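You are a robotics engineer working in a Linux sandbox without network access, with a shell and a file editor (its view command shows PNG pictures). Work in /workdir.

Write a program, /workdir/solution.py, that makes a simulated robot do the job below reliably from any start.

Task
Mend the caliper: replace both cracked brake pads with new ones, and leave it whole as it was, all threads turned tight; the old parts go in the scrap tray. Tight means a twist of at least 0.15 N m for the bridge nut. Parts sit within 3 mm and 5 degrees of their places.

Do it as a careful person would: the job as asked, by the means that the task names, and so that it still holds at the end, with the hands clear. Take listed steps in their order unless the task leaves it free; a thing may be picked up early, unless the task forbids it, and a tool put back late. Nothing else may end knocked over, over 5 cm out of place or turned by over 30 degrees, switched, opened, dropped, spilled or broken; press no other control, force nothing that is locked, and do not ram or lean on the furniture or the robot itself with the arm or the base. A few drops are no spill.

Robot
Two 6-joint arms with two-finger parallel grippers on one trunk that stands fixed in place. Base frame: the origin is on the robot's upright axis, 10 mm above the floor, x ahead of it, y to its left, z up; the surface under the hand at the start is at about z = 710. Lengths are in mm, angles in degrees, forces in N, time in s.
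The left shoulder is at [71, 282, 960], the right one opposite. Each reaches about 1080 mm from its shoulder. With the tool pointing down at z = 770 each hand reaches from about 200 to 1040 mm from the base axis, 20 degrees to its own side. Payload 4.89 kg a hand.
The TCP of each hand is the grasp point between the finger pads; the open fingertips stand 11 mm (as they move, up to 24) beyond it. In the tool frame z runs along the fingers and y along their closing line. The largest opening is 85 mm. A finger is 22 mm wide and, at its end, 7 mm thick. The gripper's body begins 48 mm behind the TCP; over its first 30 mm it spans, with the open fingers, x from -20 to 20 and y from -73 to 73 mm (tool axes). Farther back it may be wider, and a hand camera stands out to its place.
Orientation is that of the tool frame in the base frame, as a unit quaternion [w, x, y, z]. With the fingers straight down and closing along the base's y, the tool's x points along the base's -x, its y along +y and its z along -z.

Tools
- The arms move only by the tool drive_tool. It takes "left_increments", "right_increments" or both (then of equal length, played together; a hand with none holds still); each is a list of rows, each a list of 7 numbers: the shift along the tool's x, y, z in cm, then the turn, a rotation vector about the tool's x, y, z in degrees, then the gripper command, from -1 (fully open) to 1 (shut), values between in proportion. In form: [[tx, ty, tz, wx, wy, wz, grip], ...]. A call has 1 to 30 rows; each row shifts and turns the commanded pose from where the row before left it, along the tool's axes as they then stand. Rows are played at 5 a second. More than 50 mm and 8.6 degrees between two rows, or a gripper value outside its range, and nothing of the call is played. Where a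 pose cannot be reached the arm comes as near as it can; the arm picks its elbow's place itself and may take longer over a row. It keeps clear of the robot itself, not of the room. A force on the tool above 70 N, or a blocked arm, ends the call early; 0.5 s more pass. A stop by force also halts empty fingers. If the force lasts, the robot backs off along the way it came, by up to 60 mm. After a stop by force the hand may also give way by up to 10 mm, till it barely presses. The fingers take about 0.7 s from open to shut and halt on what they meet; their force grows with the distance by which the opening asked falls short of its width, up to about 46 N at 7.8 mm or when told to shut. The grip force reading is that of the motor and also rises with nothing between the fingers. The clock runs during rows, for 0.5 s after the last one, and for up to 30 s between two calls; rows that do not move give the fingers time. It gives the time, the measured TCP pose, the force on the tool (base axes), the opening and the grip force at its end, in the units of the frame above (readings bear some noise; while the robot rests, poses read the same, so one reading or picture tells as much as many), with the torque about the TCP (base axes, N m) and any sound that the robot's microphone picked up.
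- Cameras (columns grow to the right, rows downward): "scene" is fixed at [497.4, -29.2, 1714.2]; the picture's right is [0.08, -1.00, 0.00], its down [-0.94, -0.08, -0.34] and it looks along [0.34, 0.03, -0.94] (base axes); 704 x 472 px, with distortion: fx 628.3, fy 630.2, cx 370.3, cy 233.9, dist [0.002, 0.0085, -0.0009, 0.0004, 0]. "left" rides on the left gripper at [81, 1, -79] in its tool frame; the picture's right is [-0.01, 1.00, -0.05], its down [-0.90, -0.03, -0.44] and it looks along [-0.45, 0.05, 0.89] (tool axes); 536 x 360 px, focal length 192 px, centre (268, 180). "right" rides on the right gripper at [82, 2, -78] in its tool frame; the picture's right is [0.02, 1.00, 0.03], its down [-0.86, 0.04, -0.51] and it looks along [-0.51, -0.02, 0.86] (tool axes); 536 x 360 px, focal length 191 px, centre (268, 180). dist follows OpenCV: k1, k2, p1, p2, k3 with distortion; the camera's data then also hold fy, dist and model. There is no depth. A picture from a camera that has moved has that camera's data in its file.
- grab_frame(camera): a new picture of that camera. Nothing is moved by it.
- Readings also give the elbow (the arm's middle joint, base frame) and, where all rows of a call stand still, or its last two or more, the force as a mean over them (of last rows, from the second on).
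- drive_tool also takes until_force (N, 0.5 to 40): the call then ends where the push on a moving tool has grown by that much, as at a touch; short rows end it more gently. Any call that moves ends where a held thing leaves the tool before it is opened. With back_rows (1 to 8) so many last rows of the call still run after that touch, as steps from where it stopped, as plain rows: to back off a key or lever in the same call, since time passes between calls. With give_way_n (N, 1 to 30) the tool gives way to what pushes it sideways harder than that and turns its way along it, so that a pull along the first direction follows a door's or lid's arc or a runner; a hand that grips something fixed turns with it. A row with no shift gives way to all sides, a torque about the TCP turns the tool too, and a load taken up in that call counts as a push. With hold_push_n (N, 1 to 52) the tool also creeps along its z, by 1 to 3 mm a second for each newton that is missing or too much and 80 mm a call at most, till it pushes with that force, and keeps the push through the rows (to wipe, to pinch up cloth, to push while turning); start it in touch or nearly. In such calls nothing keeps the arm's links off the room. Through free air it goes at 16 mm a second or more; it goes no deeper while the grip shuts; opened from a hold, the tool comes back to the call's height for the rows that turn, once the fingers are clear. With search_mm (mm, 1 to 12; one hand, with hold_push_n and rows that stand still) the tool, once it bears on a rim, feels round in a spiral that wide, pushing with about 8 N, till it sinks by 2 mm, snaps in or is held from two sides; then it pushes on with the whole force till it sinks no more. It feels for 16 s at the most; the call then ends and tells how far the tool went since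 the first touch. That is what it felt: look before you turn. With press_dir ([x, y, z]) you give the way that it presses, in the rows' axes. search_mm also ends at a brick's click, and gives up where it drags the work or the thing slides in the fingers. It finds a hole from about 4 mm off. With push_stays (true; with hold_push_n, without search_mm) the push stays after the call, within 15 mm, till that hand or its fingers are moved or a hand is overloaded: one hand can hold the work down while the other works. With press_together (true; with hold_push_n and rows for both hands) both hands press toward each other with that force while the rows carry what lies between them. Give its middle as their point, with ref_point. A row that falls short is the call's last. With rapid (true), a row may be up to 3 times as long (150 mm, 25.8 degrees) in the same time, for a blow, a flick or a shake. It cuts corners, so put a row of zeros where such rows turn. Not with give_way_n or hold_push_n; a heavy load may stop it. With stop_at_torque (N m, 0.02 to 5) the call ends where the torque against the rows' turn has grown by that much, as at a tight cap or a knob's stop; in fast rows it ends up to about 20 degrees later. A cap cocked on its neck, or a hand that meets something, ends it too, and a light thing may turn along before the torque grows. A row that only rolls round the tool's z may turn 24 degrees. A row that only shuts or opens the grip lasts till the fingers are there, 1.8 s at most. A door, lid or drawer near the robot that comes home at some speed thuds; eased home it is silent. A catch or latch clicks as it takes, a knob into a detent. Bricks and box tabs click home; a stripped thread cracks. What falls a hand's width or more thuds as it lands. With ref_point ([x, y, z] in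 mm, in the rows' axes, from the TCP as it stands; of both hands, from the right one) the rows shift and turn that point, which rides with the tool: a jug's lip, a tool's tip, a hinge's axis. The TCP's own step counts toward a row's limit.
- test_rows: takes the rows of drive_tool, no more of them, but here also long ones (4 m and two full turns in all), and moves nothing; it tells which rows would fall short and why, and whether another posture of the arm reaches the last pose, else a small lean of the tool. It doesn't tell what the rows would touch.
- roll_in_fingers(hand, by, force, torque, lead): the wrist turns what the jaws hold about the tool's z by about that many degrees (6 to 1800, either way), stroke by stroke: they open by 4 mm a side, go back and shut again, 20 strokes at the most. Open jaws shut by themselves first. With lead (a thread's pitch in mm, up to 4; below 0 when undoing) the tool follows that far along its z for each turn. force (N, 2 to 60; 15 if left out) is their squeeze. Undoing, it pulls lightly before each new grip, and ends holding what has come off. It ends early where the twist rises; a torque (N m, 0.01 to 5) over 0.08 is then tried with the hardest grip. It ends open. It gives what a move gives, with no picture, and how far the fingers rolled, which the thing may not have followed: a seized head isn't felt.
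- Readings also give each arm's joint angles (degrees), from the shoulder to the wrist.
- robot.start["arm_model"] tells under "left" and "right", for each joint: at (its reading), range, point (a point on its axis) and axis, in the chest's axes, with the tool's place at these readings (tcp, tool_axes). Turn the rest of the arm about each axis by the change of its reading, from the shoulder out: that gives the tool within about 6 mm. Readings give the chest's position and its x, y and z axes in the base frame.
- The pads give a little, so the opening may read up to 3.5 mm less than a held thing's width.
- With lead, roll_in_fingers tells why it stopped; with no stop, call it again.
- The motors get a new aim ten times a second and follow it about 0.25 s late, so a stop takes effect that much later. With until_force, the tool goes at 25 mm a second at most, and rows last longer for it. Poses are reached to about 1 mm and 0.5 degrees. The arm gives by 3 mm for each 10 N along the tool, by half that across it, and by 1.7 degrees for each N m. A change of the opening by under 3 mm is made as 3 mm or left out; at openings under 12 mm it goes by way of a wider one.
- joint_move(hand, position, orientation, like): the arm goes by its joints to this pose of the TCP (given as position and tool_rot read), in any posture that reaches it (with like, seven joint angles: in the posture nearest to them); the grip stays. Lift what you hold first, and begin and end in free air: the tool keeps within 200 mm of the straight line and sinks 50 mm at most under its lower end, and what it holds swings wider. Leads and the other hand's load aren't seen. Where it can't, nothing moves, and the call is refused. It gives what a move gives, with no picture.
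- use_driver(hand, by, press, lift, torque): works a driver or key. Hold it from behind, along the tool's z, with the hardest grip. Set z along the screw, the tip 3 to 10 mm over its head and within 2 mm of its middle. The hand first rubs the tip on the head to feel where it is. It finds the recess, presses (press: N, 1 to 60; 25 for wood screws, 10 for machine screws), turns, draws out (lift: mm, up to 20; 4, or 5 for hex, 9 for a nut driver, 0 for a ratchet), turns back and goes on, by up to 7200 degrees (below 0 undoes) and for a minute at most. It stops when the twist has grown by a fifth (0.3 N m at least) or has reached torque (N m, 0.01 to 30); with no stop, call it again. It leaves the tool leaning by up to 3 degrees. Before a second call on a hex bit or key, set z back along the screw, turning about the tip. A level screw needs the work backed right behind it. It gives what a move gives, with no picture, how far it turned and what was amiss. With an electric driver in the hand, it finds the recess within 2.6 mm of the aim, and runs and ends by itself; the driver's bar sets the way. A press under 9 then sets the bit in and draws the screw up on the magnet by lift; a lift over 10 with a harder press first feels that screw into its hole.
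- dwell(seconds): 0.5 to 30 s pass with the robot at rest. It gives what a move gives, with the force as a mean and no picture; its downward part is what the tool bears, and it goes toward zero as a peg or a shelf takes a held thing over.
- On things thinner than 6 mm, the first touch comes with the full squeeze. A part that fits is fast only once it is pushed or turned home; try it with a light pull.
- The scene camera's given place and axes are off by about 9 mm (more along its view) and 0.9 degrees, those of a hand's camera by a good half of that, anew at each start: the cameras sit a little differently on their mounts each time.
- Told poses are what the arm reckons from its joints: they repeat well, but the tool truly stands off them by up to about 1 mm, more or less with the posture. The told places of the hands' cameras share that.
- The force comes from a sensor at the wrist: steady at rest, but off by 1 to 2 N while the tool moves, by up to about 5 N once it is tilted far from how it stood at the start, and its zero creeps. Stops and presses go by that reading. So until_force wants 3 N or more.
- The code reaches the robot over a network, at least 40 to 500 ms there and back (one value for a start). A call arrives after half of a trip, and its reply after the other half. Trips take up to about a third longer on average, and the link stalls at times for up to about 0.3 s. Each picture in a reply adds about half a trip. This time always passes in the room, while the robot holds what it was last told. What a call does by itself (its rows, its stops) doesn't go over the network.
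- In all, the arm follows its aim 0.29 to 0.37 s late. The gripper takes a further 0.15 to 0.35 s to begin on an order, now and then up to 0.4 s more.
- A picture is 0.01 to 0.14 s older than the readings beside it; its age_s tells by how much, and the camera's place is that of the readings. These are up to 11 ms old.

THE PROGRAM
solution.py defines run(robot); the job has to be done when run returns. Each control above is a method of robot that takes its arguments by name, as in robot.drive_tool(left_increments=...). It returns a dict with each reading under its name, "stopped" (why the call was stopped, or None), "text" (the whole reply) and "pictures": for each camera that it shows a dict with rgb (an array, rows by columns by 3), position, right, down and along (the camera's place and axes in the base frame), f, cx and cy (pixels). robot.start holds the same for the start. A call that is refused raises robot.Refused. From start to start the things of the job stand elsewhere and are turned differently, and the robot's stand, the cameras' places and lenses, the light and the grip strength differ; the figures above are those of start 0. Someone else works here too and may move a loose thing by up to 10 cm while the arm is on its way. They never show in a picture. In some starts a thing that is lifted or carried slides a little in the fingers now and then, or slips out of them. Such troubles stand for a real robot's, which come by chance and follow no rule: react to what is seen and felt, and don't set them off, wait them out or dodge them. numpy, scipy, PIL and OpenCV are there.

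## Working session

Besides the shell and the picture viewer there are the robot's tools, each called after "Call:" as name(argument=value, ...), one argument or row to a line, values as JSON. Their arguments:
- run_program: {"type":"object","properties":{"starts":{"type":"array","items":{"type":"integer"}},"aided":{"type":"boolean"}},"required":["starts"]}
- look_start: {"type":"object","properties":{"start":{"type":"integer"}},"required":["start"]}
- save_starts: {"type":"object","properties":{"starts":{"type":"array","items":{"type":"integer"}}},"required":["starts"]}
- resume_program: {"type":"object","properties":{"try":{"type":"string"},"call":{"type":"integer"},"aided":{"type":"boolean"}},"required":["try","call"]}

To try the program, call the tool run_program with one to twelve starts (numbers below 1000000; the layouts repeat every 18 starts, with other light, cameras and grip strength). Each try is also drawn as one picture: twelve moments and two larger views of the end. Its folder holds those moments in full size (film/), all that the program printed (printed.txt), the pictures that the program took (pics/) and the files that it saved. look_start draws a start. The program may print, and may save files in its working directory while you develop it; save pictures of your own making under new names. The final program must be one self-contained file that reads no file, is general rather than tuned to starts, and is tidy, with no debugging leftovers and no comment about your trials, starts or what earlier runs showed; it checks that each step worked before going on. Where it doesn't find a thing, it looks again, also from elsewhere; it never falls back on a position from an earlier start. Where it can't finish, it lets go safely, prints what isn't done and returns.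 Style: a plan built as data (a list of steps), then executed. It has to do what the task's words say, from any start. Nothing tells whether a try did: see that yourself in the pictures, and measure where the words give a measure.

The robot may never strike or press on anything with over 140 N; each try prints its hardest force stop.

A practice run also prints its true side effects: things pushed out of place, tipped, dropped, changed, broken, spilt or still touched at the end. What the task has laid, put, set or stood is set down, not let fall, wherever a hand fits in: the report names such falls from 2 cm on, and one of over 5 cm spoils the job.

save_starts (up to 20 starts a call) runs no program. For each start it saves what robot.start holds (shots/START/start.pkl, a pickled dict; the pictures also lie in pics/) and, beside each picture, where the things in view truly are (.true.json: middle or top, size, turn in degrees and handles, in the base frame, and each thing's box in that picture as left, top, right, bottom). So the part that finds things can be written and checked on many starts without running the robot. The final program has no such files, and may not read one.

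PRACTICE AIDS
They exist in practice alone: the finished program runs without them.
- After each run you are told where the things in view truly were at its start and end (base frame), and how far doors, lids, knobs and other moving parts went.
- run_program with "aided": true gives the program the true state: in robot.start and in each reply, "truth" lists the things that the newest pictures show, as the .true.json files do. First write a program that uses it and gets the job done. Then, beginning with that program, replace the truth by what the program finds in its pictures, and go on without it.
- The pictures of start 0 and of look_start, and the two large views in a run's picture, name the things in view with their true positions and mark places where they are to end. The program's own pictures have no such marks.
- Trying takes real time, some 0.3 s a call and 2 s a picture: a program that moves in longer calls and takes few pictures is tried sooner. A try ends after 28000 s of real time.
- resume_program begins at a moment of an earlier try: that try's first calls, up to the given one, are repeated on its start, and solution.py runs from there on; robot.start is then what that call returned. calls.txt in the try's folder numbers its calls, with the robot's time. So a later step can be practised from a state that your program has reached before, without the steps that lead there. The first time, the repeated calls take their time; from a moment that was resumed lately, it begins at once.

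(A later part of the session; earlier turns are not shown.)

```bash
cd /workdir && cat src/60_job.py
```

```text
# --------------------------------------------------------------------------------------
# The skills that the plan is made of
# --------------------------------------------------------------------------------------


class Job:
    HEADROOM = 128  # above the bench top, for whatever travels
    PITCH, THREAD_LENGTH = 1.25, 6.6
    TIGHT, TIGHT_AIM = 0.2, 0.3
    TRAY_LEAN = 42
    PEEK = 17  # a lift that leaves the bridge on its studs
    LOOKOUTS = ((690, 1030), (600, 1100), (760, 1060))  # x and z of the tool, for views of the whole bench

    def __init__(self, robot):
        self.hands = [Hand(robot, "left", 1), Hand(robot, "right", -1)]
        self.hand = self.hands[0]
        self.bench = Bench()
        self.held = self.grasp = None

    # Moving about

    def use(self, hand):
        """Makes this the working hand and takes the other out of its way."""
        for other in self.hands:
            if other is not hand and length(between(other.pose, other.rest)) > 10:
                self.hand = other
                self.travel(other.rest)
        self.hand = hand

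    def aloft(self, tool, part=None, grasp=None):
        """The tool's pose, raised until it and the part in it clear all that is on the bench."""
        lowest = Body(gripper_shape(20, True), tool).points[:, 2].min()
        if part:
            lowest = min(lowest, part.body.at(tool @ inverse(grasp)).points[:, 2].min())
        return raised(tool, max(0, (self.bench.height or Bench.MIDDLE[2] + 25) + self.HEADROOM - lowest))

    def travel(self, tool):
        self.hand.move(*[self.aloft(end, self.held, self.grasp) for end in (self.hand.pose, tool)], tool)

    def look_at(self, point, tool, distance=0):
        """Takes the camera over a point, with the tool turned as given but leaning out if need be."""
        hand = self.hand
        outward = np.cross(point - hand.base, UP)
        for lean in range(0, 50, 3):
            pose = frame(turn=lean * outward / length(outward)) @ tool
            sight = hand.camera[:3, 3] + max(distance, 130) * np.array([-0.15, 0, 1])
            pose[:3, 3] += point - apply(pose, sight)
            pose = self.aloft(raised(pose, max(0, point[2] + 45 - pose[2, 3])))
            if hand.stretch(pose) < hand.MAX_STRETCH - 4:
                break
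        excess = hand.roll(pose) - np.clip(hand.roll(pose), -hand.MAX_ROLL, hand.MAX_ROLL)
        self.travel(pose @ upright(0, 0, 0, excess))
        return hand.look()

    # Finding things

    def overview(self, hand, x=690, height=1030):
        self.use(hand)
        hand.opening = hand.FULL_OPENING
        pictures = []
        for y in (420, 120):
            self.travel(frame((x, hand.side * y, height)) @ DOWN)
            pictures.append(hand.picture())
        return pictures

    def spot_caliper(self, views):
        """The caliper's rough place, from the red patch of its housing."""
        body = Body(HOUSING, frame(Bench.MIDDLE))
        grid = level_grid(body.middle, Bench.HALF_SPANS, Bench.CELL)
        yes, no = coverage(views, View.is_red, grid)
        red = yes / np.maximum(yes + no, 1)
        for guess in footprint_matches(body, grid, red, 1 - red, 3):
            guess.pose = upright(*guess.pose[:3, 3], wrapped(yaw_of(guess.pose) + 90, 180) - 90)
            fit = Fit(guess, [view.red_patch(guess) for view in views], (15, 15, 8, 0, 0, 10, 0.03),
                      reaches=(12, 8, 5, 3), mount=(4, 4, 4, 1, 1, 1))
            if fit.score > 0.3:
                return Body(CALIPER, fit.body.pose, fit.body.size)
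        return None

    def assemble(self, caliper):
        """Notes the caliper's place, with its old parts in their seats."""
        self.bench.caliper.body = caliper
        for part in self.bench.things.values():
            if part.name in SEATS and part.kind is not KINDS["new pad"]:
                part.body = Body(part.kind.shape, self.bench.seat(part), caliper.size)
                part.support = self.bench.caliper

    def calibrate(self):
        """Finds how the working hand's camera sits, and the caliper's place, from views all round it."""
        hand, bench = self.hand, self.bench
        pictures = []
        for yaw, lean, distance in ((-90, 0, 160), (0, -12, 210), (0, 22, 160), (90, 0, 160), (150, 0, 160)):
            turn = upright(0, 0, 0, yaw_of(bench.caliper.body.pose) + 90 - hand.side * yaw)
            self.look_at(bench.caliper.body.world(70 * UP), turn @ DOWN @ frame(turn=(0, lean, 0)), distance)
            pictures.append(hand.last_picture)
        for shape, reaches in ((HOUSING, (25, 15, 8, 4)), (CALIPER, Fit.NEAR), (CALIPER, Fit.NEAR)):
            views = [hand.view_of(picture) for picture in pictures]
            body = Body(shape, bench.caliper.body.pose, bench.caliper.body.size)
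            fit = Fit(body, [view.red_patch(body) if shape is HOUSING else view for view in views],
                      (9, 9, 9, 0, 0, 3, 0.03), bench.around(bench.caliper, body), reaches, (4, 4, 4, 1, 1, 1))
            hand.mount_error, hand.camera = hand.mount_error @ fit.mount, hand.camera @ fit.mount
            self.assemble(Body(CALIPER, fit.body.pose, fit.body.size))
        if fit.score < 0.75:
            raise Trouble("the caliper is not seen clearly")

        fingers = Fit(Body(OPEN_FINGERS, np.eye(4)), [View(picture, hand.camera, [], None) for picture in pictures],
                      (1, 1, 1))
        if fingers.score > 0.8:
            x, y, z = fingers.body.pose[:3, 3]
            hand.mount_error = hand.mount_error @ inverse(hand.camera) @ raised(hand.camera, -z)
            hand.camera = frame((-x, -y, -z)) @ hand.camera
            self.assemble(fit.body.at(raised(fit.body.pose, z)))

        views, caliper = [hand.view_of(picture) for picture in pictures], bench.caliper.body
        hand.palette = [np.median(chroma(np.vstack([view.colours_of(material, caliper) for view in views])), 0)
                        for material in ("plate", "background")]
        bench.height = caliper.pose[2, 3]
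        return [hand.view_of(picture) for picture in pictures]

    def survey(self):
        bench, high, close = self.bench, [], []
        for hand in self.hands[::-1]:
            pictures = []
            for x, height in self.LOOKOUTS:
                pictures += self.overview(hand, x, height)
                caliper = bench.caliper.body if high else self.spot_caliper([*map(hand.view_of, pictures)])
                if caliper:
                    break
            else:
                raise Trouble("the caliper is not found")
            self.assemble(caliper)
            close += self.calibrate()
            high += map(hand.view_of, pictures)
        if not self.find_supplies(high):
            high = [hand.view_of(picture) for hand in self.hands for picture in self.overview(hand, *self.LOOKOUTS[2])]
            if not self.find_supplies(high):
                raise Trouble("the tray or the new pads are not found")
        bench.chart(high + close)

    def find_supplies(self, views):
        """Finds the tray, and the rack with the new pads; returns whether all of them were seen."""
        bench, size = self.bench, self.bench.caliper.body.size
        pads = [bench.things[name] for name in ("far new pad", "near new pad")]
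        bench.rack.body, bench.tray.body = Body(RACK, np.eye(4), size), Body(TRAY, np.eye(4))
        for pad, x in zip(pads, (-56, 56)):
            pad.body, pad.support = Body(PAD, frame((x, 5.8, RACK_FLOOR) * size), size), bench.rack
        return (bench.search(bench.tray, views, (8, 8, 0.5, 0, 0, 10, 0.03, 0.04, 0.04))
                and bench.search(bench.rack, views)
                and all(bench.match(pad, [pad.body, pad.body.spun(180)], views, (2, 2, 1, 2, 1, 2))
                        or bench.search(pad, views) for pad in pads))

    def find(self, thing, view):
        """Finds a thing in this view or, failing that, in further ones."""
        bench = self.bench
        if thing.support and not bench.track(thing.support, [view]):
            self.find(thing.support, view)
        if bench.track(thing, [view]) or bench.search(thing, [view]):
            return
        self.hand.opening = Hand.FULL_OPENING
        for yaw in (0, 70, -70):
            view = self.look_at(thing.body.middle, upright(0, 0, 0, yaw) @ DOWN, 260)
            if bench.track(thing, [view]) or bench.search(thing, [view]):
                return
        for hand in self.hands:
            if bench.search(thing, [*map(hand.view_of, self.overview(hand))]):
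                return
        raise Trouble(f"the {thing.name} is not found")

    # Choosing how to grip

    def effort(self, hand, part, pose, grasp):
        """How awkward it is to hold a part at this pose in this way; inf if it cannot be done."""
        tool = pose @ grasp
        above = self.aloft(tool, part, grasp)
        if not (hand.reaches(tool) and hand.reaches(above)):
            return np.inf
        gap = self.bench.clearance(Body(gripper_shape(round(part.width + part.kind.play), True), tool), part)
        if gap < -3:
            return np.inf
        return (max(0, hand.stretch(above) - 770) / 3 + abs(hand.roll(tool)) / 40 + (180 - tilt_of(tool)) / 2
                + max(0, 12 - gap))

    def best_goal(self, hand, part, grasp, goals):
        """The cheapest of the goals (cost, pose), which come sorted, for a part held in this way."""
        best = np.inf, None
        for cost, pose in goals:
            if cost >= best[0]:
                break
            best = min(best, (cost + self.effort(hand, part, pose, grasp), pose), key=lambda goal: goal[0])
        return best

    def best_grip(self, part, pose, goals):
        """The hand and grasp that take a part from this pose to one of the goals, if there are any."""
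        ways = []
        for hand, grasp in itertools.product(self.hands, part.grasps()):
            cost = self.effort(hand, part, pose, grasp) + 3 * (hand is not self.hand)
            if cost < np.inf:
                ways.append((cost + self.best_goal(hand, part, grasp, goals)[0], hand, grasp))
        cost, *grip = min(ways, key=lambda way: way[0], default=[np.inf])
        return grip if cost < np.inf else None

    # Taking and putting

    def take(self, part, goals):
        """Shuts a hand on the part so that it can go to one of the goals."""
        for _ in range(4):
            grip = self.best_grip(part, part.body.pose, goals)
            if not grip:
                raise Trouble(f"the {part.name} is out of reach")
            hand, grasp = grip
            self.use(hand)
            hand.opening = part.width + part.kind.play
            expected = part.body.pose
            first = self.look_at(part.body.middle, expected @ grasp)
            self.find(part, first)
            change = between(expected, part.body.pose)
            if length(change[:3]) > 10 or length(change[3:]) > 35 or hand is not self.hand:
                continue
            hand.opening = part.width + part.kind.play
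            self.travel(raised(part.body.pose @ grasp, 32))
            second = hand.look()
            if self.bench.track(part, [second]) and self.bench.track(part, [first, second]):
                break
        else:
            raise Trouble(f"the {part.name} does not keep still")
        hand.move(raised(part.body.pose @ grasp, 22))
        if hand.feel(-22 * UP, 5) < 20.5:
            raise Trouble(f"the fingers meet something beside the {part.name}")
        if abs(hand.grip(part.width - part.kind.squeeze) - part.width) > 2.5:
            raise Trouble(f"the fingers have not caught the {part.name}")
        self.held, self.grasp = part, grasp

    def holding(self):
        """Whether the part is still in the hand; its place is noted as the hand's."""
        if self.held:
            self.held.body = self.held.body.at(self.hand.pose @ inverse(self.grasp))
            if self.hand.read("width") < self.held.width - 3.5:
                self.held = None
        return self.held is not None

    def check_hold(self, part):
        if not self.holding():
            raise Trouble(f"the {part.name} slipped from the fingers")

    def pull(self, part, height):
        """Raises the held part straight up."""
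        got = self.hand.feel(height * UP, 30, 4)
        self.check_hold(part)
        if got < height - 3:
            self.hand.feel(-(got + 1) * UP, 5)
            self.let_go()
            raise Trouble(f"the {part.name} is stuck")

    def part_from_spring(self, bridge):
        """Raises the bridge on its studs. If the spring is seen to come along, it is rubbed off on its seat."""
        hand, spring = self.hand, self.bench.things["spring"]
        for _ in range(4):
            self.pull(bridge, self.PEEK)
            views, others = [hand.look()], self.bench.around(spring, spring.body)
            seated, clinging = (Fit(spring.body.at(raised(spring.body.pose, lift)), views, (0.5, 0.5, 0.3), others,
                                    (2, 1.5, 1.5)).score for lift in (0, self.PEEK))
            if seated > clinging:
                return
            hand.feel(-(self.PEEK + 2) * UP, 4)
            hand.drive([(0, 0, 0, 0, 0, turn) for turn in (1, -2, 1)])
        self.let_go()
        raise Trouble("the spring clings to the bridge")

    def lift(self, part):
        height = 24
        if part.support is self.bench.caliper:
            height = part.kind.entry + 5
            if part.kind.shape is NUT:
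                self.unscrew(part)
            elif part.kind.shape is BRIDGE:
                self.part_from_spring(part)
                height -= self.PEEK
        self.pull(part, height)
        part.support = None

    def check_grasp(self, view):
        """Measures how the part sits in the fingers."""
        part, tool = self.held, self.hand.pose
        self.check_hold(part)
        pivot = tool @ frame((tip_reach(part.width) - part.kind.depth) * UP)
        slides = [frame((x, 0, z), (0, turn, 0)) for turn in (0, -8, 8, -16, 16) for x in (0, -5, 5) for z in (0, 4)]
        guesses = [part.body.at(pivot @ slide @ inverse(pivot) @ part.body.pose) for slide in slides]
        if (self.bench.match(part, guesses[:1], [view], (0.5, 0.5, 1, 0.5, 1.5, 1), pivot=pivot)
                or self.bench.match(part, guesses, [view], (4, 0.7, 4, 1, 6, 1.5), pivot=pivot)):
            self.grasp = inverse(part.body.pose) @ tool

    def let_go(self):
        part = self.held
        self.holding()
        self.hand.grip(part.width + part.kind.play)
        self.held = None

    def lower(self, part, height):
        """Lowers the held part, edging away from what it rubs on; returns how far short of that height it rests."""
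        hand, unloaded = self.hand, self.hand.read("ft_force")
        for _ in range(4):
            height -= hand.feel(-(height + 6) * UP, 4)
            self.check_hold(part)
            rub = (hand.read("ft_force") - unloaded) * (1, 1, 0)
            if height < 2.5 or length(rub) < 1.3:
                break
            hand.drive([between(hand.pose, frame(0.8 * rub / length(rub)) @ hand.pose)])
        return height

    def set_down(self, part, goal, support, entry, shifts=((0, 0),)):
        """Lowers the held part onto a pose on its support until it rests there."""
        hand, bench = self.hand, self.bench
        anchor = support.body.pose if support else np.eye(4)
        self.travel(raised(goal, entry + 12) @ self.grasp)
        for x, y in shifts:
            view = hand.look()
            self.check_grasp(view)
            if support and not bench.track(support, [view]):
                bench.search(support, [view])
                raise Trouble(f"the {support.name} is not where it was")
            pose = support.body.pose @ inverse(anchor) @ goal if support else goal
            hand.move(raised(pose, entry + 4) @ self.grasp @ frame((x, y, 0)))
            short = self.lower(part, entry + 4)
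            if short < 2.5:
                part.support = support
                return
            hand.feel((entry + 8 - short) * UP, 30, 4)
        raise Trouble(f"the {part.name} does not go down into its place")

    def release(self, part):
        """Lets go of the part, backs off and sees where it lies."""
        self.let_go()
        self.hand.move(raised(self.hand.pose, 35))
        part.body = part.body.at(upright(*part.body.pose[:3, 3], yaw_of(part.body.pose)))
        self.find(part, self.hand.look())

    def fetch(self, part, goals):
        """Picks the part up, by way of the bench if it has to change hands; returns the goal to go for."""
        if self.holding() and self.best_goal(self.hand, part, self.grasp, goals)[1] is None:
            self.park(part, self.bench.parking_places(part))
        if not self.holding():
            if not self.best_grip(part, part.body.pose, goals):
                halfway = ([place] for place in self.bench.parking_places(part)
                           if self.best_grip(part, place[1], goals) and self.best_grip(part, part.body.pose, [place]))
                for places in itertools.islice(halfway, 1):
                    self.park(part, places)
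            self.take(part, goals)
            self.lift(part)
        goal = self.best_goal(self.hand, part, self.grasp, goals)[1]
        if goal is None:
            raise Trouble(f"no place for the {part.name} is within reach")
        return goal

    def park(self, part, places):
        self.set_down(part, self.fetch(part, places), None, 10)
        self.release(part)

    # Threads

    def regrip(self, nut, direction):
        """Opens, winds the wrist to the start of a stroke in that direction and shuts on the flats again."""
        hand = self.hand
        self.let_go()
        back = -direction * 60 * ((hand.MAX_ROLL + direction * hand.roll(hand.pose)) // 60)
        floor = self.bench.seat(nut)[2, 3]
        hand.pose = raised(hand.pose, hand.read("position")[2] - hand.pose[2, 3])
        rise = max(nut.body.pose[2, 3] + 2, floor + 5.2) + tip_reach(nut.width) - hand.pose[2, 3]
        count = int(abs(back) // 24) + 1
        hand.drive([(0, 0, -rise, 0, 0, 0)] + [(0, 0, 0, 0, 0, -back / count)] * count + [np.zeros(6)] * 2)
        unloaded = hand.read("ft_force")[2], hand.read("moment")[2]
        if abs(hand.grip(0) - nut.width) > 2.5:
            raise Trouble(f"the fingers have lost the {nut.name}")
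        nut.body = nut.body.at(nut.body.pose @ upright(0, 0, 0, back))
        self.held, self.grasp = nut, inverse(nut.body.pose) @ hand.pose
        return unloaded

    def turn(self, nut, angle, pace=23.5, push=0, **options):
        """Turns the held nut (anticlockwise from above is positive), following its thread."""
        hand, count = self.hand, int(abs(angle) // pace) + 1
        step = np.array([0, 0, self.PITCH * nut.body.size[2] / 360, 0, 0, 1]) * -angle / count
        start = hand.pose
        finished = hand.drive([step + (0, 0, push, 0, 0, 0)] + [step] * (count - 1), **options)
        hand.pose = nudged(start, step * count * (hand.roll(hand.pose) - hand.roll(start)) / angle)
        self.check_hold(nut)
        return finished

    def unscrew(self, nut):
        hand = self.hand
        for _ in range(11):
            force, _ = self.regrip(nut, 1)
            self.turn(nut, hand.MAX_ROLL - 1 - hand.roll(hand.pose))
            hand.drive([(0, 0, -2, 0, 0, 0)] + [np.zeros(6)] * 3)
            if force - hand.read("ft_force")[2] < 2 and self.holding():
                return
            hand.drive([(0, 0, 2, 0, 0, 0)])
        self.let_go()
        raise Trouble(f"the {nut.name} does not come off its thread")

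    def snug(self, nut):
        """Turns the nut on in short steps; returns the highest twist that it withstood."""
        hand, peak = self.hand, 0
        _, moment = self.regrip(nut, -1)
        width = hand.read("width")
        for _ in range(8):
            self.turn(nut, -10)
            peak = max(peak, hand.read("moment")[2] - moment)
            if peak > self.TIGHT_AIM or hand.read("width") > width + 0.9:
                break
        return peak

    # The plan's steps

    def set_aside(self, part):
        self.park(part, self.bench.parking_places(part))

    def scrap(self, pad):
        """Stands a pad aslant in a free half of the tray and lowers it flat on the opening finger."""
        bench = self.bench
        self.use(min(self.hands, key=lambda hand: length(bench.tray.body.middle - hand.base)) if not self.holding() else self.hand)
        tray = bench.tray.body
        taken = [tray.local(part.body.middle)[0] for part in bench.things.values() if part.support is bench.tray]
        goals = []
        for half, turn in itertools.product(SIGNS, symmetries(180)):
            if all(half * x < 0 for x in taken):
                pose = tray.pose @ frame((half * 45 * tray.size[0], 0, 0), (0, 0, 90)) @ turn
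                body = pad.body.at(pose @ frame((0, 45, 0), (self.TRAY_LEAN, 0, 0)))
                goals.append((0, body.resting_on(tray.pose[2, 3] + TRAY_FLOOR).pose))
        self.set_down(pad, self.fetch(pad, goals), bench.tray, 32)
        hand, self.held = self.hand, None
        for opening in range(15, 86, 10):
            hand.grip(opening)
        hand.move(hand.pose @ frame(-25 * UP))
        foot = np.array([0, -14.2, 2]) * pad.body.size
        flat = pad.body.pose @ frame(foot, (90 - self.TRAY_LEAN, 0, 0)) @ frame(-foot)
        guesses = [pad.body.at(flat @ frame(-slide * UP)) for slide in (9, 0, 18, 27)]
        pad.body = guesses[0]
        view = self.look_at(tray.middle, DOWN, 200)
        bench.track(bench.tray, [view])
        if not bench.match(pad, guesses, [view], (8, 1, 8, 1, 8, 1), reaches=Fit.FAR):
            raise Trouble(f"the {pad.name} is not seen in the tray")

    def misfit(self, part, lift=0):
        """How far a part is from its seat, in mm and in degrees."""
        errors = [between(self.bench.seat(part, lift) @ turn, part.body.pose) for turn in symmetries(part.kind.symmetry)]
        error = min(errors, key=length)
        return length(error[:3]), length(error[3:])

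    def fit(self, part):
        nut = part.kind.shape is NUT
        lift = self.THREAD_LENGTH if nut else 0
        goals = [(0, self.bench.seat(part, lift) @ turn) for turn in symmetries(part.kind.symmetry)]
        shifts = [(0, 0), (0, 0), (1, 0), (-1, 0), (0, 1), (0, -1), (2, 0), (-2, 0)]
        self.set_down(part, self.fetch(part, goals), self.bench.caliper, part.kind.entry - lift, shifts)
        self.release(part)
        distance, angle = self.misfit(part, lift)
        if distance > 2.5 or (angle > 4 and not nut):
            raise Trouble(f"the {part.name} does not sit in its place")

    def tighten(self, nut):
        self.take(nut, [(0, nut.body.pose)])
        hand, floor = self.hand, self.bench.seat(nut)[2, 3]
        for _ in range(14):
            self.regrip(nut, -1)
            pace = 23.5 if nut.body.pose[2, 3] > floor + 2.8 else 11
            free = self.turn(nut, 1 - hand.MAX_ROLL - hand.roll(hand.pose), pace, push=0.8, stop_at_torque=0.15)
            if not free and self.snug(nut) > self.TIGHT:
                break
        else:
            self.let_go()
            raise Trouble(f"the {nut.name} does not get tight")
        self.release(nut)
        if self.misfit(nut)[0] > 2:
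            raise Trouble(f"the {nut.name} is not down on the bridge")

    def withdraw(self):
        self.use(self.hands[0])
        self.travel(self.hand.rest)

    def back_off(self):
        """Gets the working hand up and clear after a mishap."""
        if not self.holding():
            self.hand.grip(min(max(self.hand.opening, self.hand.read("width") + 8), Hand.FULL_OPENING))
        self.hand.move(self.aloft(self.hand.pose, self.held, self.grasp))
```

```bash
cd /workdir && cat dev/debug.py dev/build.py dev/ed.py dev/lg.sh dev/rp.py dev/st.py
```

```text
# ---- development wrapper (not part of the final program) ----
import pickle, time, sys, traceback
np.set_printoptions(suppress=True, precision=2, linewidth=220)
class _R:
    def __init__(s, r): s.r=r; s.start=r.start; s.Refused=r.Refused; s.n=_N0; s.truth=None; s.clock=r.start.get('clock',0)
    def drive_tool(s, **k):
        s.n+=1; r=s.r.drive_tool(**k); h='left' if 'left_increments' in k else 'right'; rows=np.array(k[h+'_increments']); s.clock=r['clock']
        _L(f"  #{s.n} t{r['clock']:.0f} {h[0]} n{len(rows)} d{(rows[:,:3].sum(0)*10).round(1)} wz{rows[:,5].sum():.0f} g{(1-rows[-1,6])*42.5:.0f}", {a:b for a,b in k.items() if 'incr' not in a} or '', 'p',r[h+'_position'],'F',r[h+'_ft_force'],'Mz',r[h+'_moment'][2],'w',r[h+'_width'],r[h+'_finger_force'], (r['stopped'] or '')[:130], *[l for l in r['text'].split('\n') if not l.startswith(('left','right','chest','clock','stopped'))])
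        return r
    def grab_frame(s, **k):
        s.n+=1; r=s.r.grab_frame(**k); s.truth=r.get('truth'); s.pic=s.n; return r
    def __getattr__(s, a):
        def f(**k): s.n+=1; r=getattr(s.r,a)(**k); _L('  #',s.n,a,r.get('stopped')); return r
        return f
_log=open('log.txt','w')
def _L(*a): print(*a,file=_log,flush=True)
_TN={'nut':'bridge nut','bridge':'caliper bridge','spring':'pad spring','old pad':'cracked brake pad','new pad':'new brake pad','caliper':'brake caliper','tray':'scrap tray','rack':'pad rack'}
def _err(th):
    if not _r.truth or th.body is None: return ''
    n=[v for k,v in _TN.items() if th.name.endswith(k)][0]; T=[t for t in _r.truth if t['name']==n and 'centre' in t]
    if not T: return 'unseen'
    t=min(T,key=lambda t:length(th.body.middle-t['centre'])); e=th.body.middle-t['centre']
    return f"err {e.round(1)} yaw {wrapped(yaw_of(th.body.pose)-t['yaw']-30*('nut' in n),th.kind.symmetry):.1f} tilt {tilt_of(th.body.pose):.1f}/{t['tilt']}"+(' BAD' if length(e)>4 else '')
_scores=[]; _fi=Fit.__init__
def _fit(s,*a,**k): _fi(s,*a,**k); _scores.append(round(float(s.score),2))
Fit.__init__=_fit
_m=Bench.match; _k=[0]
def _B(b): return None if b is None else ([n for n in ('CALIPER','NUT','BRIDGE','SPRING','PAD','RACK','TRAY') if globals()[n] is b.shape][0],b.pose,b.size)
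def _match(s,th,guesses,views,freedom,**k):
    guesses=list(guesses); _scores.clear(); _k[0]+=1; t=time.process_time()
    rec=dict(name=th.name,guesses=[_B(g) for g in guesses],views=[v.id for v in views],freedom=freedom,k=k,things={n:_B(x.body) for n,x in s.things.items()},truth=_r.truth)
    ok=_m(s,th,guesses,views,freedom,**k); rec.update(ok=ok,result=_B(th.body),caller=sys._getframe(1).f_code.co_name); pickle.dump(rec,open(f'm{_k[0]}.pkl','wb'))
    _L(f"  m{_k[0]} {'HELD ' if 'pivot' in k else ''}{th.name} v{rec['views']} {'ok' if ok else 'NO'} {_scores[:8]}",between(guesses[0].pose,th.body.pose).round(1) if ok else '',_err(th),f'{time.process_time()-t:.1f}s'); return ok
Bench.match=_match
_vo=Hand.view_of; _ids={}; _pi=Hand.picture
def _pic(s): p=_pi(s); p['id']=_r.n; return p
def _view(s,p):
    v=_vo(s,p); v.id=p['id']; pickle.dump(dict(picture={k:p[k] for k in('rgb','f','cx','cy')},pose=v.pose,tool=v.screens[0].pose,w=float(s.read('width')),palette=v.palette),open(f'v{v.id}.pkl','wb')); return v
Hand.view_of=_view; Hand.picture=_pic
_cal=Job.calibrate
def _c(s):
    _scores.clear()
    try: return _cal(s)
    finally: _L('  cal',s.hand.name,_scores,twist(s.hand.mount_error),s.bench.caliper.body.size[0],_err(s.bench.caliper))
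Job.calibrate=_c
_pfs=Job.part_from_spring
def _p(s,b):
    _scores.clear()
    try: return _pfs(s,b)
    finally: _L('  cling',_scores)
Job.part_from_spring=_p
def _state(job):
    b=job.bench
    return dict(hands=[{k:v for k,v in h.__dict__.items() if k not in('robot','last_picture')} for h in job.hands],hand=job.hands.index(job.hand),job={k:v for k,v in job.__dict__.items() if k not in('hands','hand','bench','held')},
      bench={k:v for k,v in b.__dict__.items() if k not in('things','caliper','rack','tray')},things={n:(_B(t.body),t.support and t.support.name) for n,t in b.things.items()})
def _restore(job,S):
    for h,d in zip(job.hands,S['hands']): h.__dict__.update(d)
    job.hand=job.hands[S['hand']]; job.__dict__.update(S['job']); job.bench.__dict__.update(S['bench'])
    for n,(b,sup) in S['things'].items(): t=job.bench.things[n]; t.body=b and Body(globals()[b[0]],b[1],b[2]); t.support=sup and job.bench.things[sup]
_ex=execute; _print=print
def print(*a,**k):
    if 'file' in k: return _print(*a,**k)
    _print('>>',*a,f'[#{_r.n} t{_r.clock:.0f}]',file=_log,flush=True)
    if a[0] not in [p[0] for p in PLAN]: _print(f'{_cur[0]}#{_r.n} t{_r.clock:.0f}',a[0].strip()[:150])
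_cur=[0]
def execute(job,step):
    i=_cur[0]=PLAN.index(step)
    if _RESUME:
        if i<_RESUME[1]: return True
        if i==_RESUME[1] and not _ids: _ids[0]=1; _restore(job,pickle.loads(__import__('zlib').decompress(__import__('base64').b64decode(_RESUME[0]))))
    if i>=_STOP: return True
    pickle.dump(dict(_state(job),call=_r.n),open(f'state{i}.pkl','wb'))
    return _ex(job,step)
_run=run
def run(robot):
    global _r
    _r=_R(robot)
    try: _run(_r)
    except Exception: _L(traceback.format_exc()); _print(traceback.format_exc()[-500:])
import sys,glob,pickle,zlib,base64
# build.py final | dbg [stop=N] [resume=runs/xxx:step]
s=''.join(open(f).read() for f in sorted(glob.glob('/workdir/src/*.py')))
if sys.argv[1]!='final':
    o=dict(a.split('=') for a in sys.argv[2:]); R=None; n0=0
    if 'resume' in o:
        d,i=o['resume'].split(':'); raw=open(f'/workdir/runs/{d}/state{i}.pkl','rb').read(); n0=pickle.loads(raw)['call']; print('resume',d,'call',n0); R=(base64.b64encode(zlib.compress(raw)).decode(),int(i))
    s+=f"\n_STOP={o.get('stop',99)}\n_N0={n0}\n_RESUME={R!r}\n"+open('/workdir/dev/debug.py').read()
    if 'extra' in o: s+=open(o['extra']).read()
open('/workdir/solution.py','w').write(s); compile(s,'s','exec')
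import glob
def sub(a,b,n=1):
    fs=[f for f in glob.glob('/workdir/src/*.py') if a in open(f).read()]
    assert fs and sum(open(f).read().count(a) for f in fs)==n,(a[:70],fs)
    for f in fs: s=open(f).read(); open(f,'w').write(s.replace(a,b))
def span(a,z,b):
    """replace from a up to (not including) z"""
    f,=[f for f in glob.glob('/workdir/src/*.py') if a in open(f).read()]; s=open(f).read(); assert s.count(a)==1,a; i=s.index(a); j=s.index(z,i+1); open(f,'w').write(s[:i]+b+s[j:])
def fun(head,b):
    """replace the function that starts with head"""
    import re
    f,=[f for f in glob.glob('/workdir/src/*.py') if head in open(f).read()]; s=open(f).read(); assert s.count(head)==1,head
    i=s.rindex('\n',0,s.index(head))+1; ind=s.index(head)-i; m=re.compile(r'\n\n+(?= {0,%d}\S|\Z)'%ind).search(s,i); j=m.start() if m else len(s)
    open(f,'w').write(s[:i]+b.strip('\n')+s[j:] if b else s[:i].rstrip('\n')+s[j:])
#!/bin/bash
# lg.sh 017/28 from to : log lines between call numbers
d=runs/${1/\//_start}
awk -v a=$2 -v b=$3 '{ if (match($0,/^  #[0-9]+/)) n=substr($0,4,RLENGTH-3)+0; if (n>=a && n<=b) print }' /workdir/$d/log.txt | sed "s/  */ /g; s/\[ /[/g; s/ \]/]/g; s/, /,/g; s/'until_force': /uf/; s/'stop_at_torque': /st/; s/-0\. /0 /g; s/\. / /g; s/\.\]/]/g; s/d\[0 0 -\?0\] //; s/ wz-\?0 / /; s/ 0\.[0-9]s$//" | cut -c1-${4:-170}
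exec(open('/workdir/dev/base.py').read())
def V(d,i):
    r=pickle.load(open(f'{d}/v{i}.pkl','rb')); v=View(r['picture'],r['pose'],[Body(gripper_shape(round(r['w'])),r['tool'])],r['palette']); v.id=i; v.tool=r['tool']; return v
def B(b): return b and Body(globals()[b[0]],b[1],b[2])
def rundir(x): return glob.glob(f'/workdir/runs/{x.replace("/","_start")}')[0]
def REC(d,k):
    r=pickle.load(open(f'{d}/m{k}.pkl','rb')); b=Bench()
    for n,x in r['things'].items():
        if n in b.things: b.things[n].body=B(x)
    b.height=b.caliper.body.pose[2,3]; return r,b,b.things[r['name']],[V(d,i) for i in r['views']]
if __name__=='__main__' and sys.argv[0].endswith('rp.py'):
    # rp.py cols size 016/28:m5 016/28:v34 016/28:f5(full frame)
    ims=[]
    for a in sys.argv[3:]:
        x,ks=a.split(':'); d=rundir(x)
        for k in ks.split(','):
            if k[0]=='v': im=[draw(V(d,k[1:]),[],size=int(sys.argv[2]))]
            else: r,b,th,vs=REC(d,k[1:]); body=B(r['result'] if r['ok'] else r['guesses'][0]); im=[draw(v,[body],b.around(th,body),k=4,crop=k[0]=='m',size=int(sys.argv[2])) for v in vs]
            for i in im: cv2.putText(i,x+':'+k,(3,14),0,.5,(0,255,255))
            ims+=im
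    sheet(ims,int(sys.argv[1]),'/workdir/dev/a.png')
exec(open('/workdir/dev/rp.py').read())
def JOB(x,i):
    S=pickle.load(open(f'{rundir(x)}/state{i}.pkl','rb')); job=Job.__new__(Job); job.hands=[Hand.__new__(Hand) for _ in (0,1)]; job.bench=Bench(); job.held=None
    for h,d in zip(job.hands,S['hands']): h.__dict__.update(d)
    job.hand=job.hands[S['hand']]; job.__dict__.update(S['job']); job.bench.__dict__.update(S['bench'])
    for n,(b,sup) in S['things'].items(): t=job.bench.things[n]; t.body=B(b); t.support=sup and job.bench.things[sup]
    return job
def chartim(b):
    im=cv2.cvtColor(np.clip(b.room*2+(b.room>0)*60,0,255).astype(np.uint8),cv2.COLOR_GRAY2BGR)
    for P,c in [(t.body.wire,(0,160,0)) for t in b.things.values()]+[(b.clutter,(0,0,255))]:
        ij=((P-b.grid[0,0])[:,:2]/4).round().astype(int); im[ij[:,0],ij[:,1]]=c
    return im[::-1,::-1].copy()
```

```bash
cd /workdir && ls runs/022_start3 | grep -v pkl; cat runs/022_start3/printed.txt; cat runs/022_start6/printed.txt; grep -n -B8 -A3 "left the tool" runs/022_start3/log.txt runs/022_start6/log.txt | cut -c1-260; cat dev/base.py; nproc; df -h . | tail -1
```

```text
calls.txt
film
film.png
log.txt
pics
printed.txt
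solution.py
1#82 t181 the left arm was stopped: stopped in row 17 (left hand): the held thing left the tool; the commanded pose is now the measured one
3#171 t360 the left arm was stopped: stopped in row 9 (left hand): the held thing left the tool; the commanded pose is now the measured one
3#190 t403 the bridge is not found
3#210 t454 the bridge is not found
3#230 t504 the bridge is not found
3#234 t513 Not done: take off the bridge; take off the spring; scrap the near cracked pad; scrap the far cracked pad; fit the far new pad; fit the near new pad; 
1#82 t185 the left arm was stopped: stopped in row 20 (left hand): the held thing left the tool; the commanded pose is now the measured one
1#86 t192 the left nut is out of reach
1#88 t196 the left nut is out of reach
1#90 t229 the left nut is out of reach
1#93 t267 Not done: take off the left nut; take off the right nut; take off the bridge; take off the spring; scrap the near cracked pad; scrap the far cracked p
runs/022_start3/log.txt-68-  #74 t162 l n4 d[ 0.  0. -2.] wz0 g0  p [689.4, 196.7, 825.5] F [0.4, -0.3, -5.0] Mz 0.01 w 12.4 70.7 
runs/022_start3/log.txt-69-  #75 t163 l n1 d[0. 0. 2.] wz0 g0  p [689.4, 196.7, 825.5] F [-0.5, -0.3, -0.1] Mz 0.0 w 12.4 70.7 
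runs/022_start3/log.txt-70-  #76 t165 l n3 d[0. 0. 0.] wz0 g20  p [689.4, 196.6, 825.5] F [0.3, -0.4, 0.6] Mz 0.0 w 20.0 0.1 
runs/022_start3/log.txt-71-  #77 t169 l n16 d[0.  0.  0.6] wz300 g20  p [689.7, 196.9, 825.1] F [-0.6, -0.1, 0.1] Mz 0.01 w 20.0 0.1 
runs/022_start3/log.txt-72-  #78 t171 l n3 d[0. 0. 0.] wz0 g0  p [689.5, 197.1, 825.1] F [-1.1, 1.0, 0.3] Mz -0.01 w 12.4 70.8 
runs/022_start3/log.txt-73-  #79 t174 l n13 d[ 0.  0. -1.] wz-300 g0  p [689.5, 196.7, 825.7] F [0.1, -0.2, -0.2] Mz 0.0 w 12.4 70.6 
runs/022_start3/log.txt-74-  #80 t176 l n4 d[ 0.  0. -2.] wz0 g0  p [689.5, 196.6, 827.7] F [0.4, -0.1, 0.1] Mz -0.01 w 12.4 70.7 
runs/022_start3/log.txt-75-  #81 t177 l n5 d[  0.  -0. -19.] wz0 g0 {'until_force': 30} p [689.2, 196.7, 847.2] F [0.1, -0.2, 0.2] Mz -0.02 w 12.4 70.6 
runs/022_start3/log.txt:76:  #82 t181 l n29 d[-72.1 109.5  84. ] wz155 g0  p [597.9, 281.4, 868.3] F [0.2, -0.3, 0.6] Mz 0.01 w 0.0 53.2 stopped in row 17 (left hand): the held thing left the tool; the commanded pose is now the measured one heard: thud
runs/022_start3/log.txt:77:>>   the left arm was stopped: stopped in row 17 (left hand): the held thing left the tool; the commanded pose is now the measured one [#82 t181]
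runs/022_start3/log.txt-78-  #83 t183 l n3 d[0. 0. 0.] wz0 g8  p [598.1, 281.4, 868.4] F [0.2, -0.5, 0.7] Mz 0.0 w 8.1 0.0 
runs/022_start3/log.txt-79-  #84 t184 l n3 d[ 0. -0.  0.] wz-0 g8  p [598.1, 281.4, 868.4] F [0.2, -0.5, 0.7] Mz 0.01 w 8.1 0.1 
runs/022_start3/log.txt-80-  #85 t188 l n13 d[-47.3 -26.  -25.5] wz60 g20  p [654.4, 274.0, 893.5] F [0.0, -0.5, 0.3] Mz -0.01 w 20.0 0.1 
--
runs/022_start3/log.txt-167-  m26 bridge v[161, 163] ok [0.91] [ 0.1 -0.   0.2  0.   0.   0. ] err [ 0.2 -0.5  0.5] yaw 0.2 tilt 0.0/0 0.1s
runs/022_start3/log.txt-168-  #164 t348 l n4 d[-0.  -0.3 10.5] wz-0 g24  p [687.9, 131.6, 841.9] F [0.2, 0.1, 0.7] Mz 0.02 w 24.0 0.1 
runs/022_start3/log.txt-169-  #165 t351 l n11 d[ 0.  0. 22.] wz0 g24 {'until_force': 5} p [687.7, 131.6, 819.3] F [0.0, -0.3, 0.6] Mz 0.01 w 24.0 0.0 
runs/022_start3/log.txt-170-  #166 t353 l n3 d[0. 0. 0.] wz0 g0  p [687.6, 131.6, 819.4] F [-0.1, -0.5, 1.4] Mz 0.02 w 13.2 70.5 
runs/022_start3/log.txt-171-  #167 t355 l n5 d[ -0.  -0. -17.] wz0 g0 {'until_force': 30} p [687.4, 131.6, 836.1] F [0.5, 0.6, -0.9] Mz -0.03 w 13.2 70.7 
runs/022_start3/log.txt-172-  #168 t356 l n1 d[0.  0.  0.4] wz0 g0  p [687.5, 131.6, 836.4] F [0.5, 0.8, -0.7] Mz -0.03 w 13.2 71.0 
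runs/022_start3/log.txt-173-  cling [0.95, 0.48]
runs/022_start3/log.txt-174-  #170 t357 l n4 d[ -0.  -0. -15.] wz0 g0 {'until_force': 30} p [687.7, 131.8, 851.2] F [-0.1, 0.0, -1.2] Mz -0.01 w 13.2 70.7 
runs/022_start3/log.txt:175:  #171 t360 l n14 d[  42.6 -131.9   76.3] wz0 g0  p [556.5, 176.9, 875.9] F [0.4, -0.3, 1.4] Mz -0.01 w 0.0 54.0 stopped in row 9 (left hand): the held thing left the tool; the commanded pose is now the measured one heard: thud
runs/022_start3/log.txt:176:>>   the left arm was stopped: stopped in row 9 (left hand): the held thing left the tool; the commanded pose is now the measured one [#171 t360]
runs/022_start3/log.txt-177-  #172 t361 l n3 d[0. 0. 0.] wz0 g8  p [556.1, 176.7, 875.7] F [0.1, -0.3, 1.5] Mz 0.01 w 8.1 0.1  heard: thud, thud
runs/022_start3/log.txt-178-  #173 t363 l n3 d[ 0. -0. -0.] wz-0 g8  p [556.1, 176.7, 875.7] F [0.1, -0.4, 1.6] Mz 0.01 w 8.1 0.0 
runs/022_start3/log.txt-179-  #174 t367 l n7 d[-56.3   4.9 -21.6] wz-0 g24  p [560.1, 120.5, 897.8] F [0.4, 0.7, 0.9] Mz 0.0 w 24.0 0.0 
--
runs/022_start6/log.txt-68-  #74 t165 l n4 d[ 0.  0. -2.] wz0 g0  p [650.3, 258.6, 834.5] F [0.2, 0.1, -4.3] Mz 0.0 w 12.6 58.8 
runs/022_start6/log.txt-69-  #75 t166 l n1 d[0. 0. 2.] wz0 g0  p [650.3, 258.6, 834.5] F [-0.3, -0.1, -1.6] Mz 0.01 w 12.6 58.7 
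runs/022_start6/log.txt-70-  #76 t168 l n3 d[0. 0. 0.] wz0 g20  p [650.6, 258.6, 834.9] F [0.7, 0.5, -0.3] Mz 0.01 w 20.4 0.1 
runs/022_start6/log.txt-71-  #77 t172 l n16 d[0.  0.  0.1] wz300 g20  p [650.5, 258.5, 835.0] F [-0.6, -0.2, 0.3] Mz -0.01 w 20.4 0.0 
runs/022_start6/log.txt-72-  #78 t174 l n3 d[0. 0. 0.] wz0 g0  p [650.3, 258.8, 835.0] F [-1.8, 1.9, 0.6] Mz -0.01 w 12.6 58.6 
runs/022_start6/log.txt-73-  #79 t177 l n13 d[ 0.  0. -1.] wz-300 g0  p [649.9, 258.3, 836.3] F [-0.8, 0.2, 1.1] Mz 0.03 w 12.6 59.1 
runs/022_start6/log.txt-74-  #80 t178 l n4 d[ 0.  0. -2.] wz0 g0  p [650.0, 258.7, 838.4] F [0.0, 0.5, 0.3] Mz 0.01 w 12.6 58.8 
runs/022_start6/log.txt-75-  #81 t180 l n5 d[  0.  -0. -19.] wz0 g0 {'until_force': 30} p [649.8, 258.9, 857.7] F [0.0, -0.3, 0.5] Mz -0.01 w 12.6 58.1 
runs/022_start6/log.txt:76:  #82 t185 l n30 d[125.6  -4.4  -3.1] wz201 g0  p [588.4, 124.3, 877.9] F [-0.3, 1.3, -0.3] Mz 0.01 w 0.0 41.7 stopped in row 20 (left hand): the held thing left the tool; the commanded pose is now the measured one heard: thud
runs/022_start6/log.txt:77:>>   the left arm was stopped: stopped in row 20 (left hand): the held thing left the tool; the commanded pose is now the measured one [#82 t185]
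runs/022_start6/log.txt-78-  #83 t187 l n3 d[0. 0. 0.] wz0 g8  p [588.3, 124.2, 877.9] F [-0.3, 0.8, 0.1] Mz 0.02 w 8.1 0.1 
runs/022_start6/log.txt-79-  #84 t188 l n3 d[0. 0. 0.] wz0 g8  p [588.3, 124.2, 877.9] F [-0.3, 1.0, 0.0] Mz 0.01 w 8.1 0.0 
runs/022_start6/log.txt-80-  #85 t192 l n13 d[-50.6 -30.9 -38.3] wz60 g20  p [641.1, 91.5, 915.6] F [-0.5, -0.1, 0.0] Mz 0.01 w 20.0 0.0 
import pickle,glob,sys,json,time
for _f in sorted(glob.glob('/workdir/src/*.py')): exec(compile(open(_f).read(),_f,'exec'))
np.set_printoptions(suppress=True,precision=2,linewidth=200)
def toolpose(r,h):
    q=r[h+'_tool_rot']; T=frame(r[h+'_position']); T[:3,:3]=Rotation.from_quat([*q[1:],q[0]]).as_matrix(); return T
def draw(view,bodies,others=(),k=3,crop=True,size=None):
    im=cv2.resize(np.clip((view.rgb if view.drawing is view.rgb else view.rgb*.7+view.drawing)[:,:,::-1],0,255).astype(np.uint8),None,fx=k,fy=k,interpolation=cv2.INTER_CUBIC); A=[]
    for b in bodies:
        P,N=view.outline(b,[o for o in [*bodies,*others] if o is not b])
        if not len(P): continue
        px=view.project(b.world(P)); off,st=view.edges_near(px,N,1.5); A.append(px)
        for p,o,s in zip(px,off,st): cv2.circle(im,tuple(np.round(((p+.5)*k-.5)*16).astype(int)),14,(0,255,0) if abs(o)<.9 and s>7 else (255,0,255),-1,cv2.LINE_AA,4)
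    if crop and A:
        A=np.vstack(A); a=np.maximum(A.min(0)-10,0).astype(int)*k; b=(A.max(0)+10).astype(int)*k; im=im[a[1]:b[1],a[0]:b[0]]
    if size: f=size/max(im.shape[:2]); im=cv2.resize(im,None,fx=f,fy=f,interpolation=cv2.INTER_AREA)
    return im
def sheet(ims,cols,out='dev/a.png'):
    H=max(i.shape[0] for i in ims);W=max(i.shape[1] for i in ims)
    ims=[cv2.copyMakeBorder(i,0,H-i.shape[0],0,W-i.shape[1],0) for i in ims]
    while len(ims)%cols: ims.append(np.zeros_like(ims[0]))
    cv2.imwrite(out,np.vstack([np.hstack(ims[i:i+cols]) for i in range(0,len(ims),cols)]))
def mounts(start):
    st=pickle.load(open(start,'rb')); return {h:inverse(toolpose(st,h))@camera_pose(st['pictures'][h]) for h in ('left','right')}
def loadview(f,M,w=85,corr=np.eye(4)):
    r=pickle.load(open(f,'rb')); (h,p),=r['pictures'].items(); C=camera_pose(p); T=C@inverse(M.get(h,frame((0,0,500))))
    v=View(p,C@corr,[Body(gripper_shape(w),T)],None); v.tool=T; v.raw=r; return v
def truth(r,name): return [t for t in r['truth'] if t['name']==name and 'centre' in t]
def fitdims(make,D,keys,obs,iters=3,reach=2):
    """obs: list of (view,body,others,group); pose of each group (x,y,z,yaw) is free only if obs gives free=True"""
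    for it in range(iters):
        S=make(D); Ss=[]
        for k in keys:
            S2=make({**D,k:D[k]+1e-3})
            E1,E2=S.edges.reshape(-1,3),np.unique(S2.edges.reshape(-1,3),axis=0)
            from scipy.spatial import cKDTree
            d,i=cKDTree(E2).query(E1); Ss.append(np.where(d[:,None]<.01,(E2[i]-E1)/1e-3,0).reshape(-1,2,3))
        A=np.eye(len(keys))*.3; bb=np.zeros(len(keys)); res=[]
        for v,b,o in obs:
            b.shape=S; P,N=v.outline(b,o)
            if not len(P): continue
            px=v.project(b.world(P)); off,st=v.edges_near(px,N,reach); w=np.clip(st/7-.5,0,2)/2/(1+(off/(.5*reach))**2)**2
            a,d=S.edges[:,0],S.edges[:,1]-S.edges[:,0]
            t=np.clip(((P[:,None]-a)*d).sum(-1)/(d*d).sum(-1),0,1); e=length(P[:,None]-a-t[...,None]*d).argmin(1); t=t[np.arange(len(P)),e][:,None]
            J=np.array([((v.project(b.world(P+1e-3*(g[e,0]*(1-t)+g[e,1]*t)))-px)*N).sum(-1)/1e-3 for g in Ss])
            A+=J*w@J.T; bb+=J*w@off; res+=list(abs(off[st>7]))
        dx=np.linalg.solve(A,bb)
        for k,x in zip(keys,dx): D[k]+=x
    print({k:round(float(D[k]),2) for k in keys},'med',round(float(np.median(res)),3))
    S=make(D)
    for v,b,o in obs: b.shape=S
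2
/dev/vda        252G  3.1G   79G   4% /
```

View /workdir/start0/pics/000_scene.png

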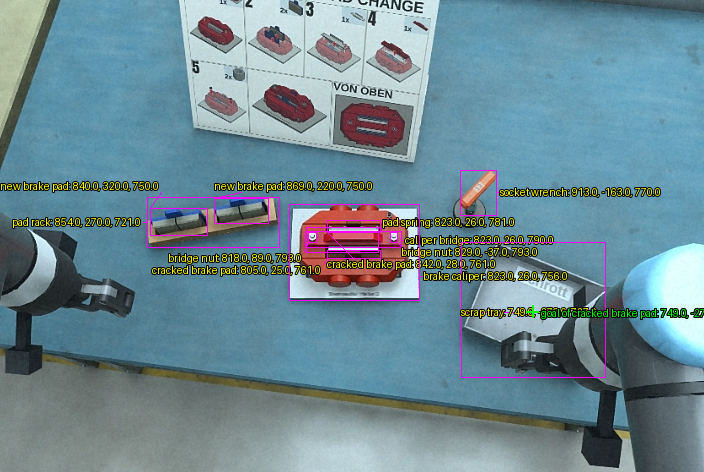

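```bash
cd /workdir && cat runs/025*/solution.py | tail -30; cat runs/025*/printed.txt | head -30; cp -r src dev/src_022
```

```text
import numpy as np, pickle
def run(robot):
    def look(tag):
        r=robot.grab_frame(camera='right')
        print(tag,[(t['centre'][2],t['tilt']) for t in r['truth'] if 'centre' in t and 'spring' in t['name']])
    def go(rows,**k):
        r=robot.drive_tool(right_increments=rows,**k); return r['clock'],r['right_ft_force']
    look(go([[0,0,-.4,0,0,0,1]]*4,until_force=30))
    for x,y in ((1,0),(-1,0),(0,1),(0,-1)):
        a=go([[0,0,.8,0,0,0,1],[.22*x,.22*y,0,0,0,0,1],[0,0,-.4,0,0,0,1],[0,0,-.4,0,0,0,1]]); go([[-.22*x,-.22*y,0,0,0,0,1]]); look(a)
    for i in range(6): look(robot.dwell(seconds=4)['clock'])
(410.5, [0.4, 0.9, -2.4]) [(804.0, 0)]
(412.8, [0.3, 3.9, -2.5]) [(805.0, 0)]
(416.3, [0.1, -2.1, -3.4]) [(805.0, 0)]
(419.7, [3.8, -0.2, -3.3]) [(805.0, 0)]
(423.1, [-3.3, 0.2, -2.4]) [(788.0, 0)]
429.6 [(788.0, 0)]
435.0 [(788.0, 0)]
440.4 [(788.0, 0)]
445.7 [(788.0, 0)]
451.0 [(788.0, 0)]
456.3 [(788.0, 0)]
```

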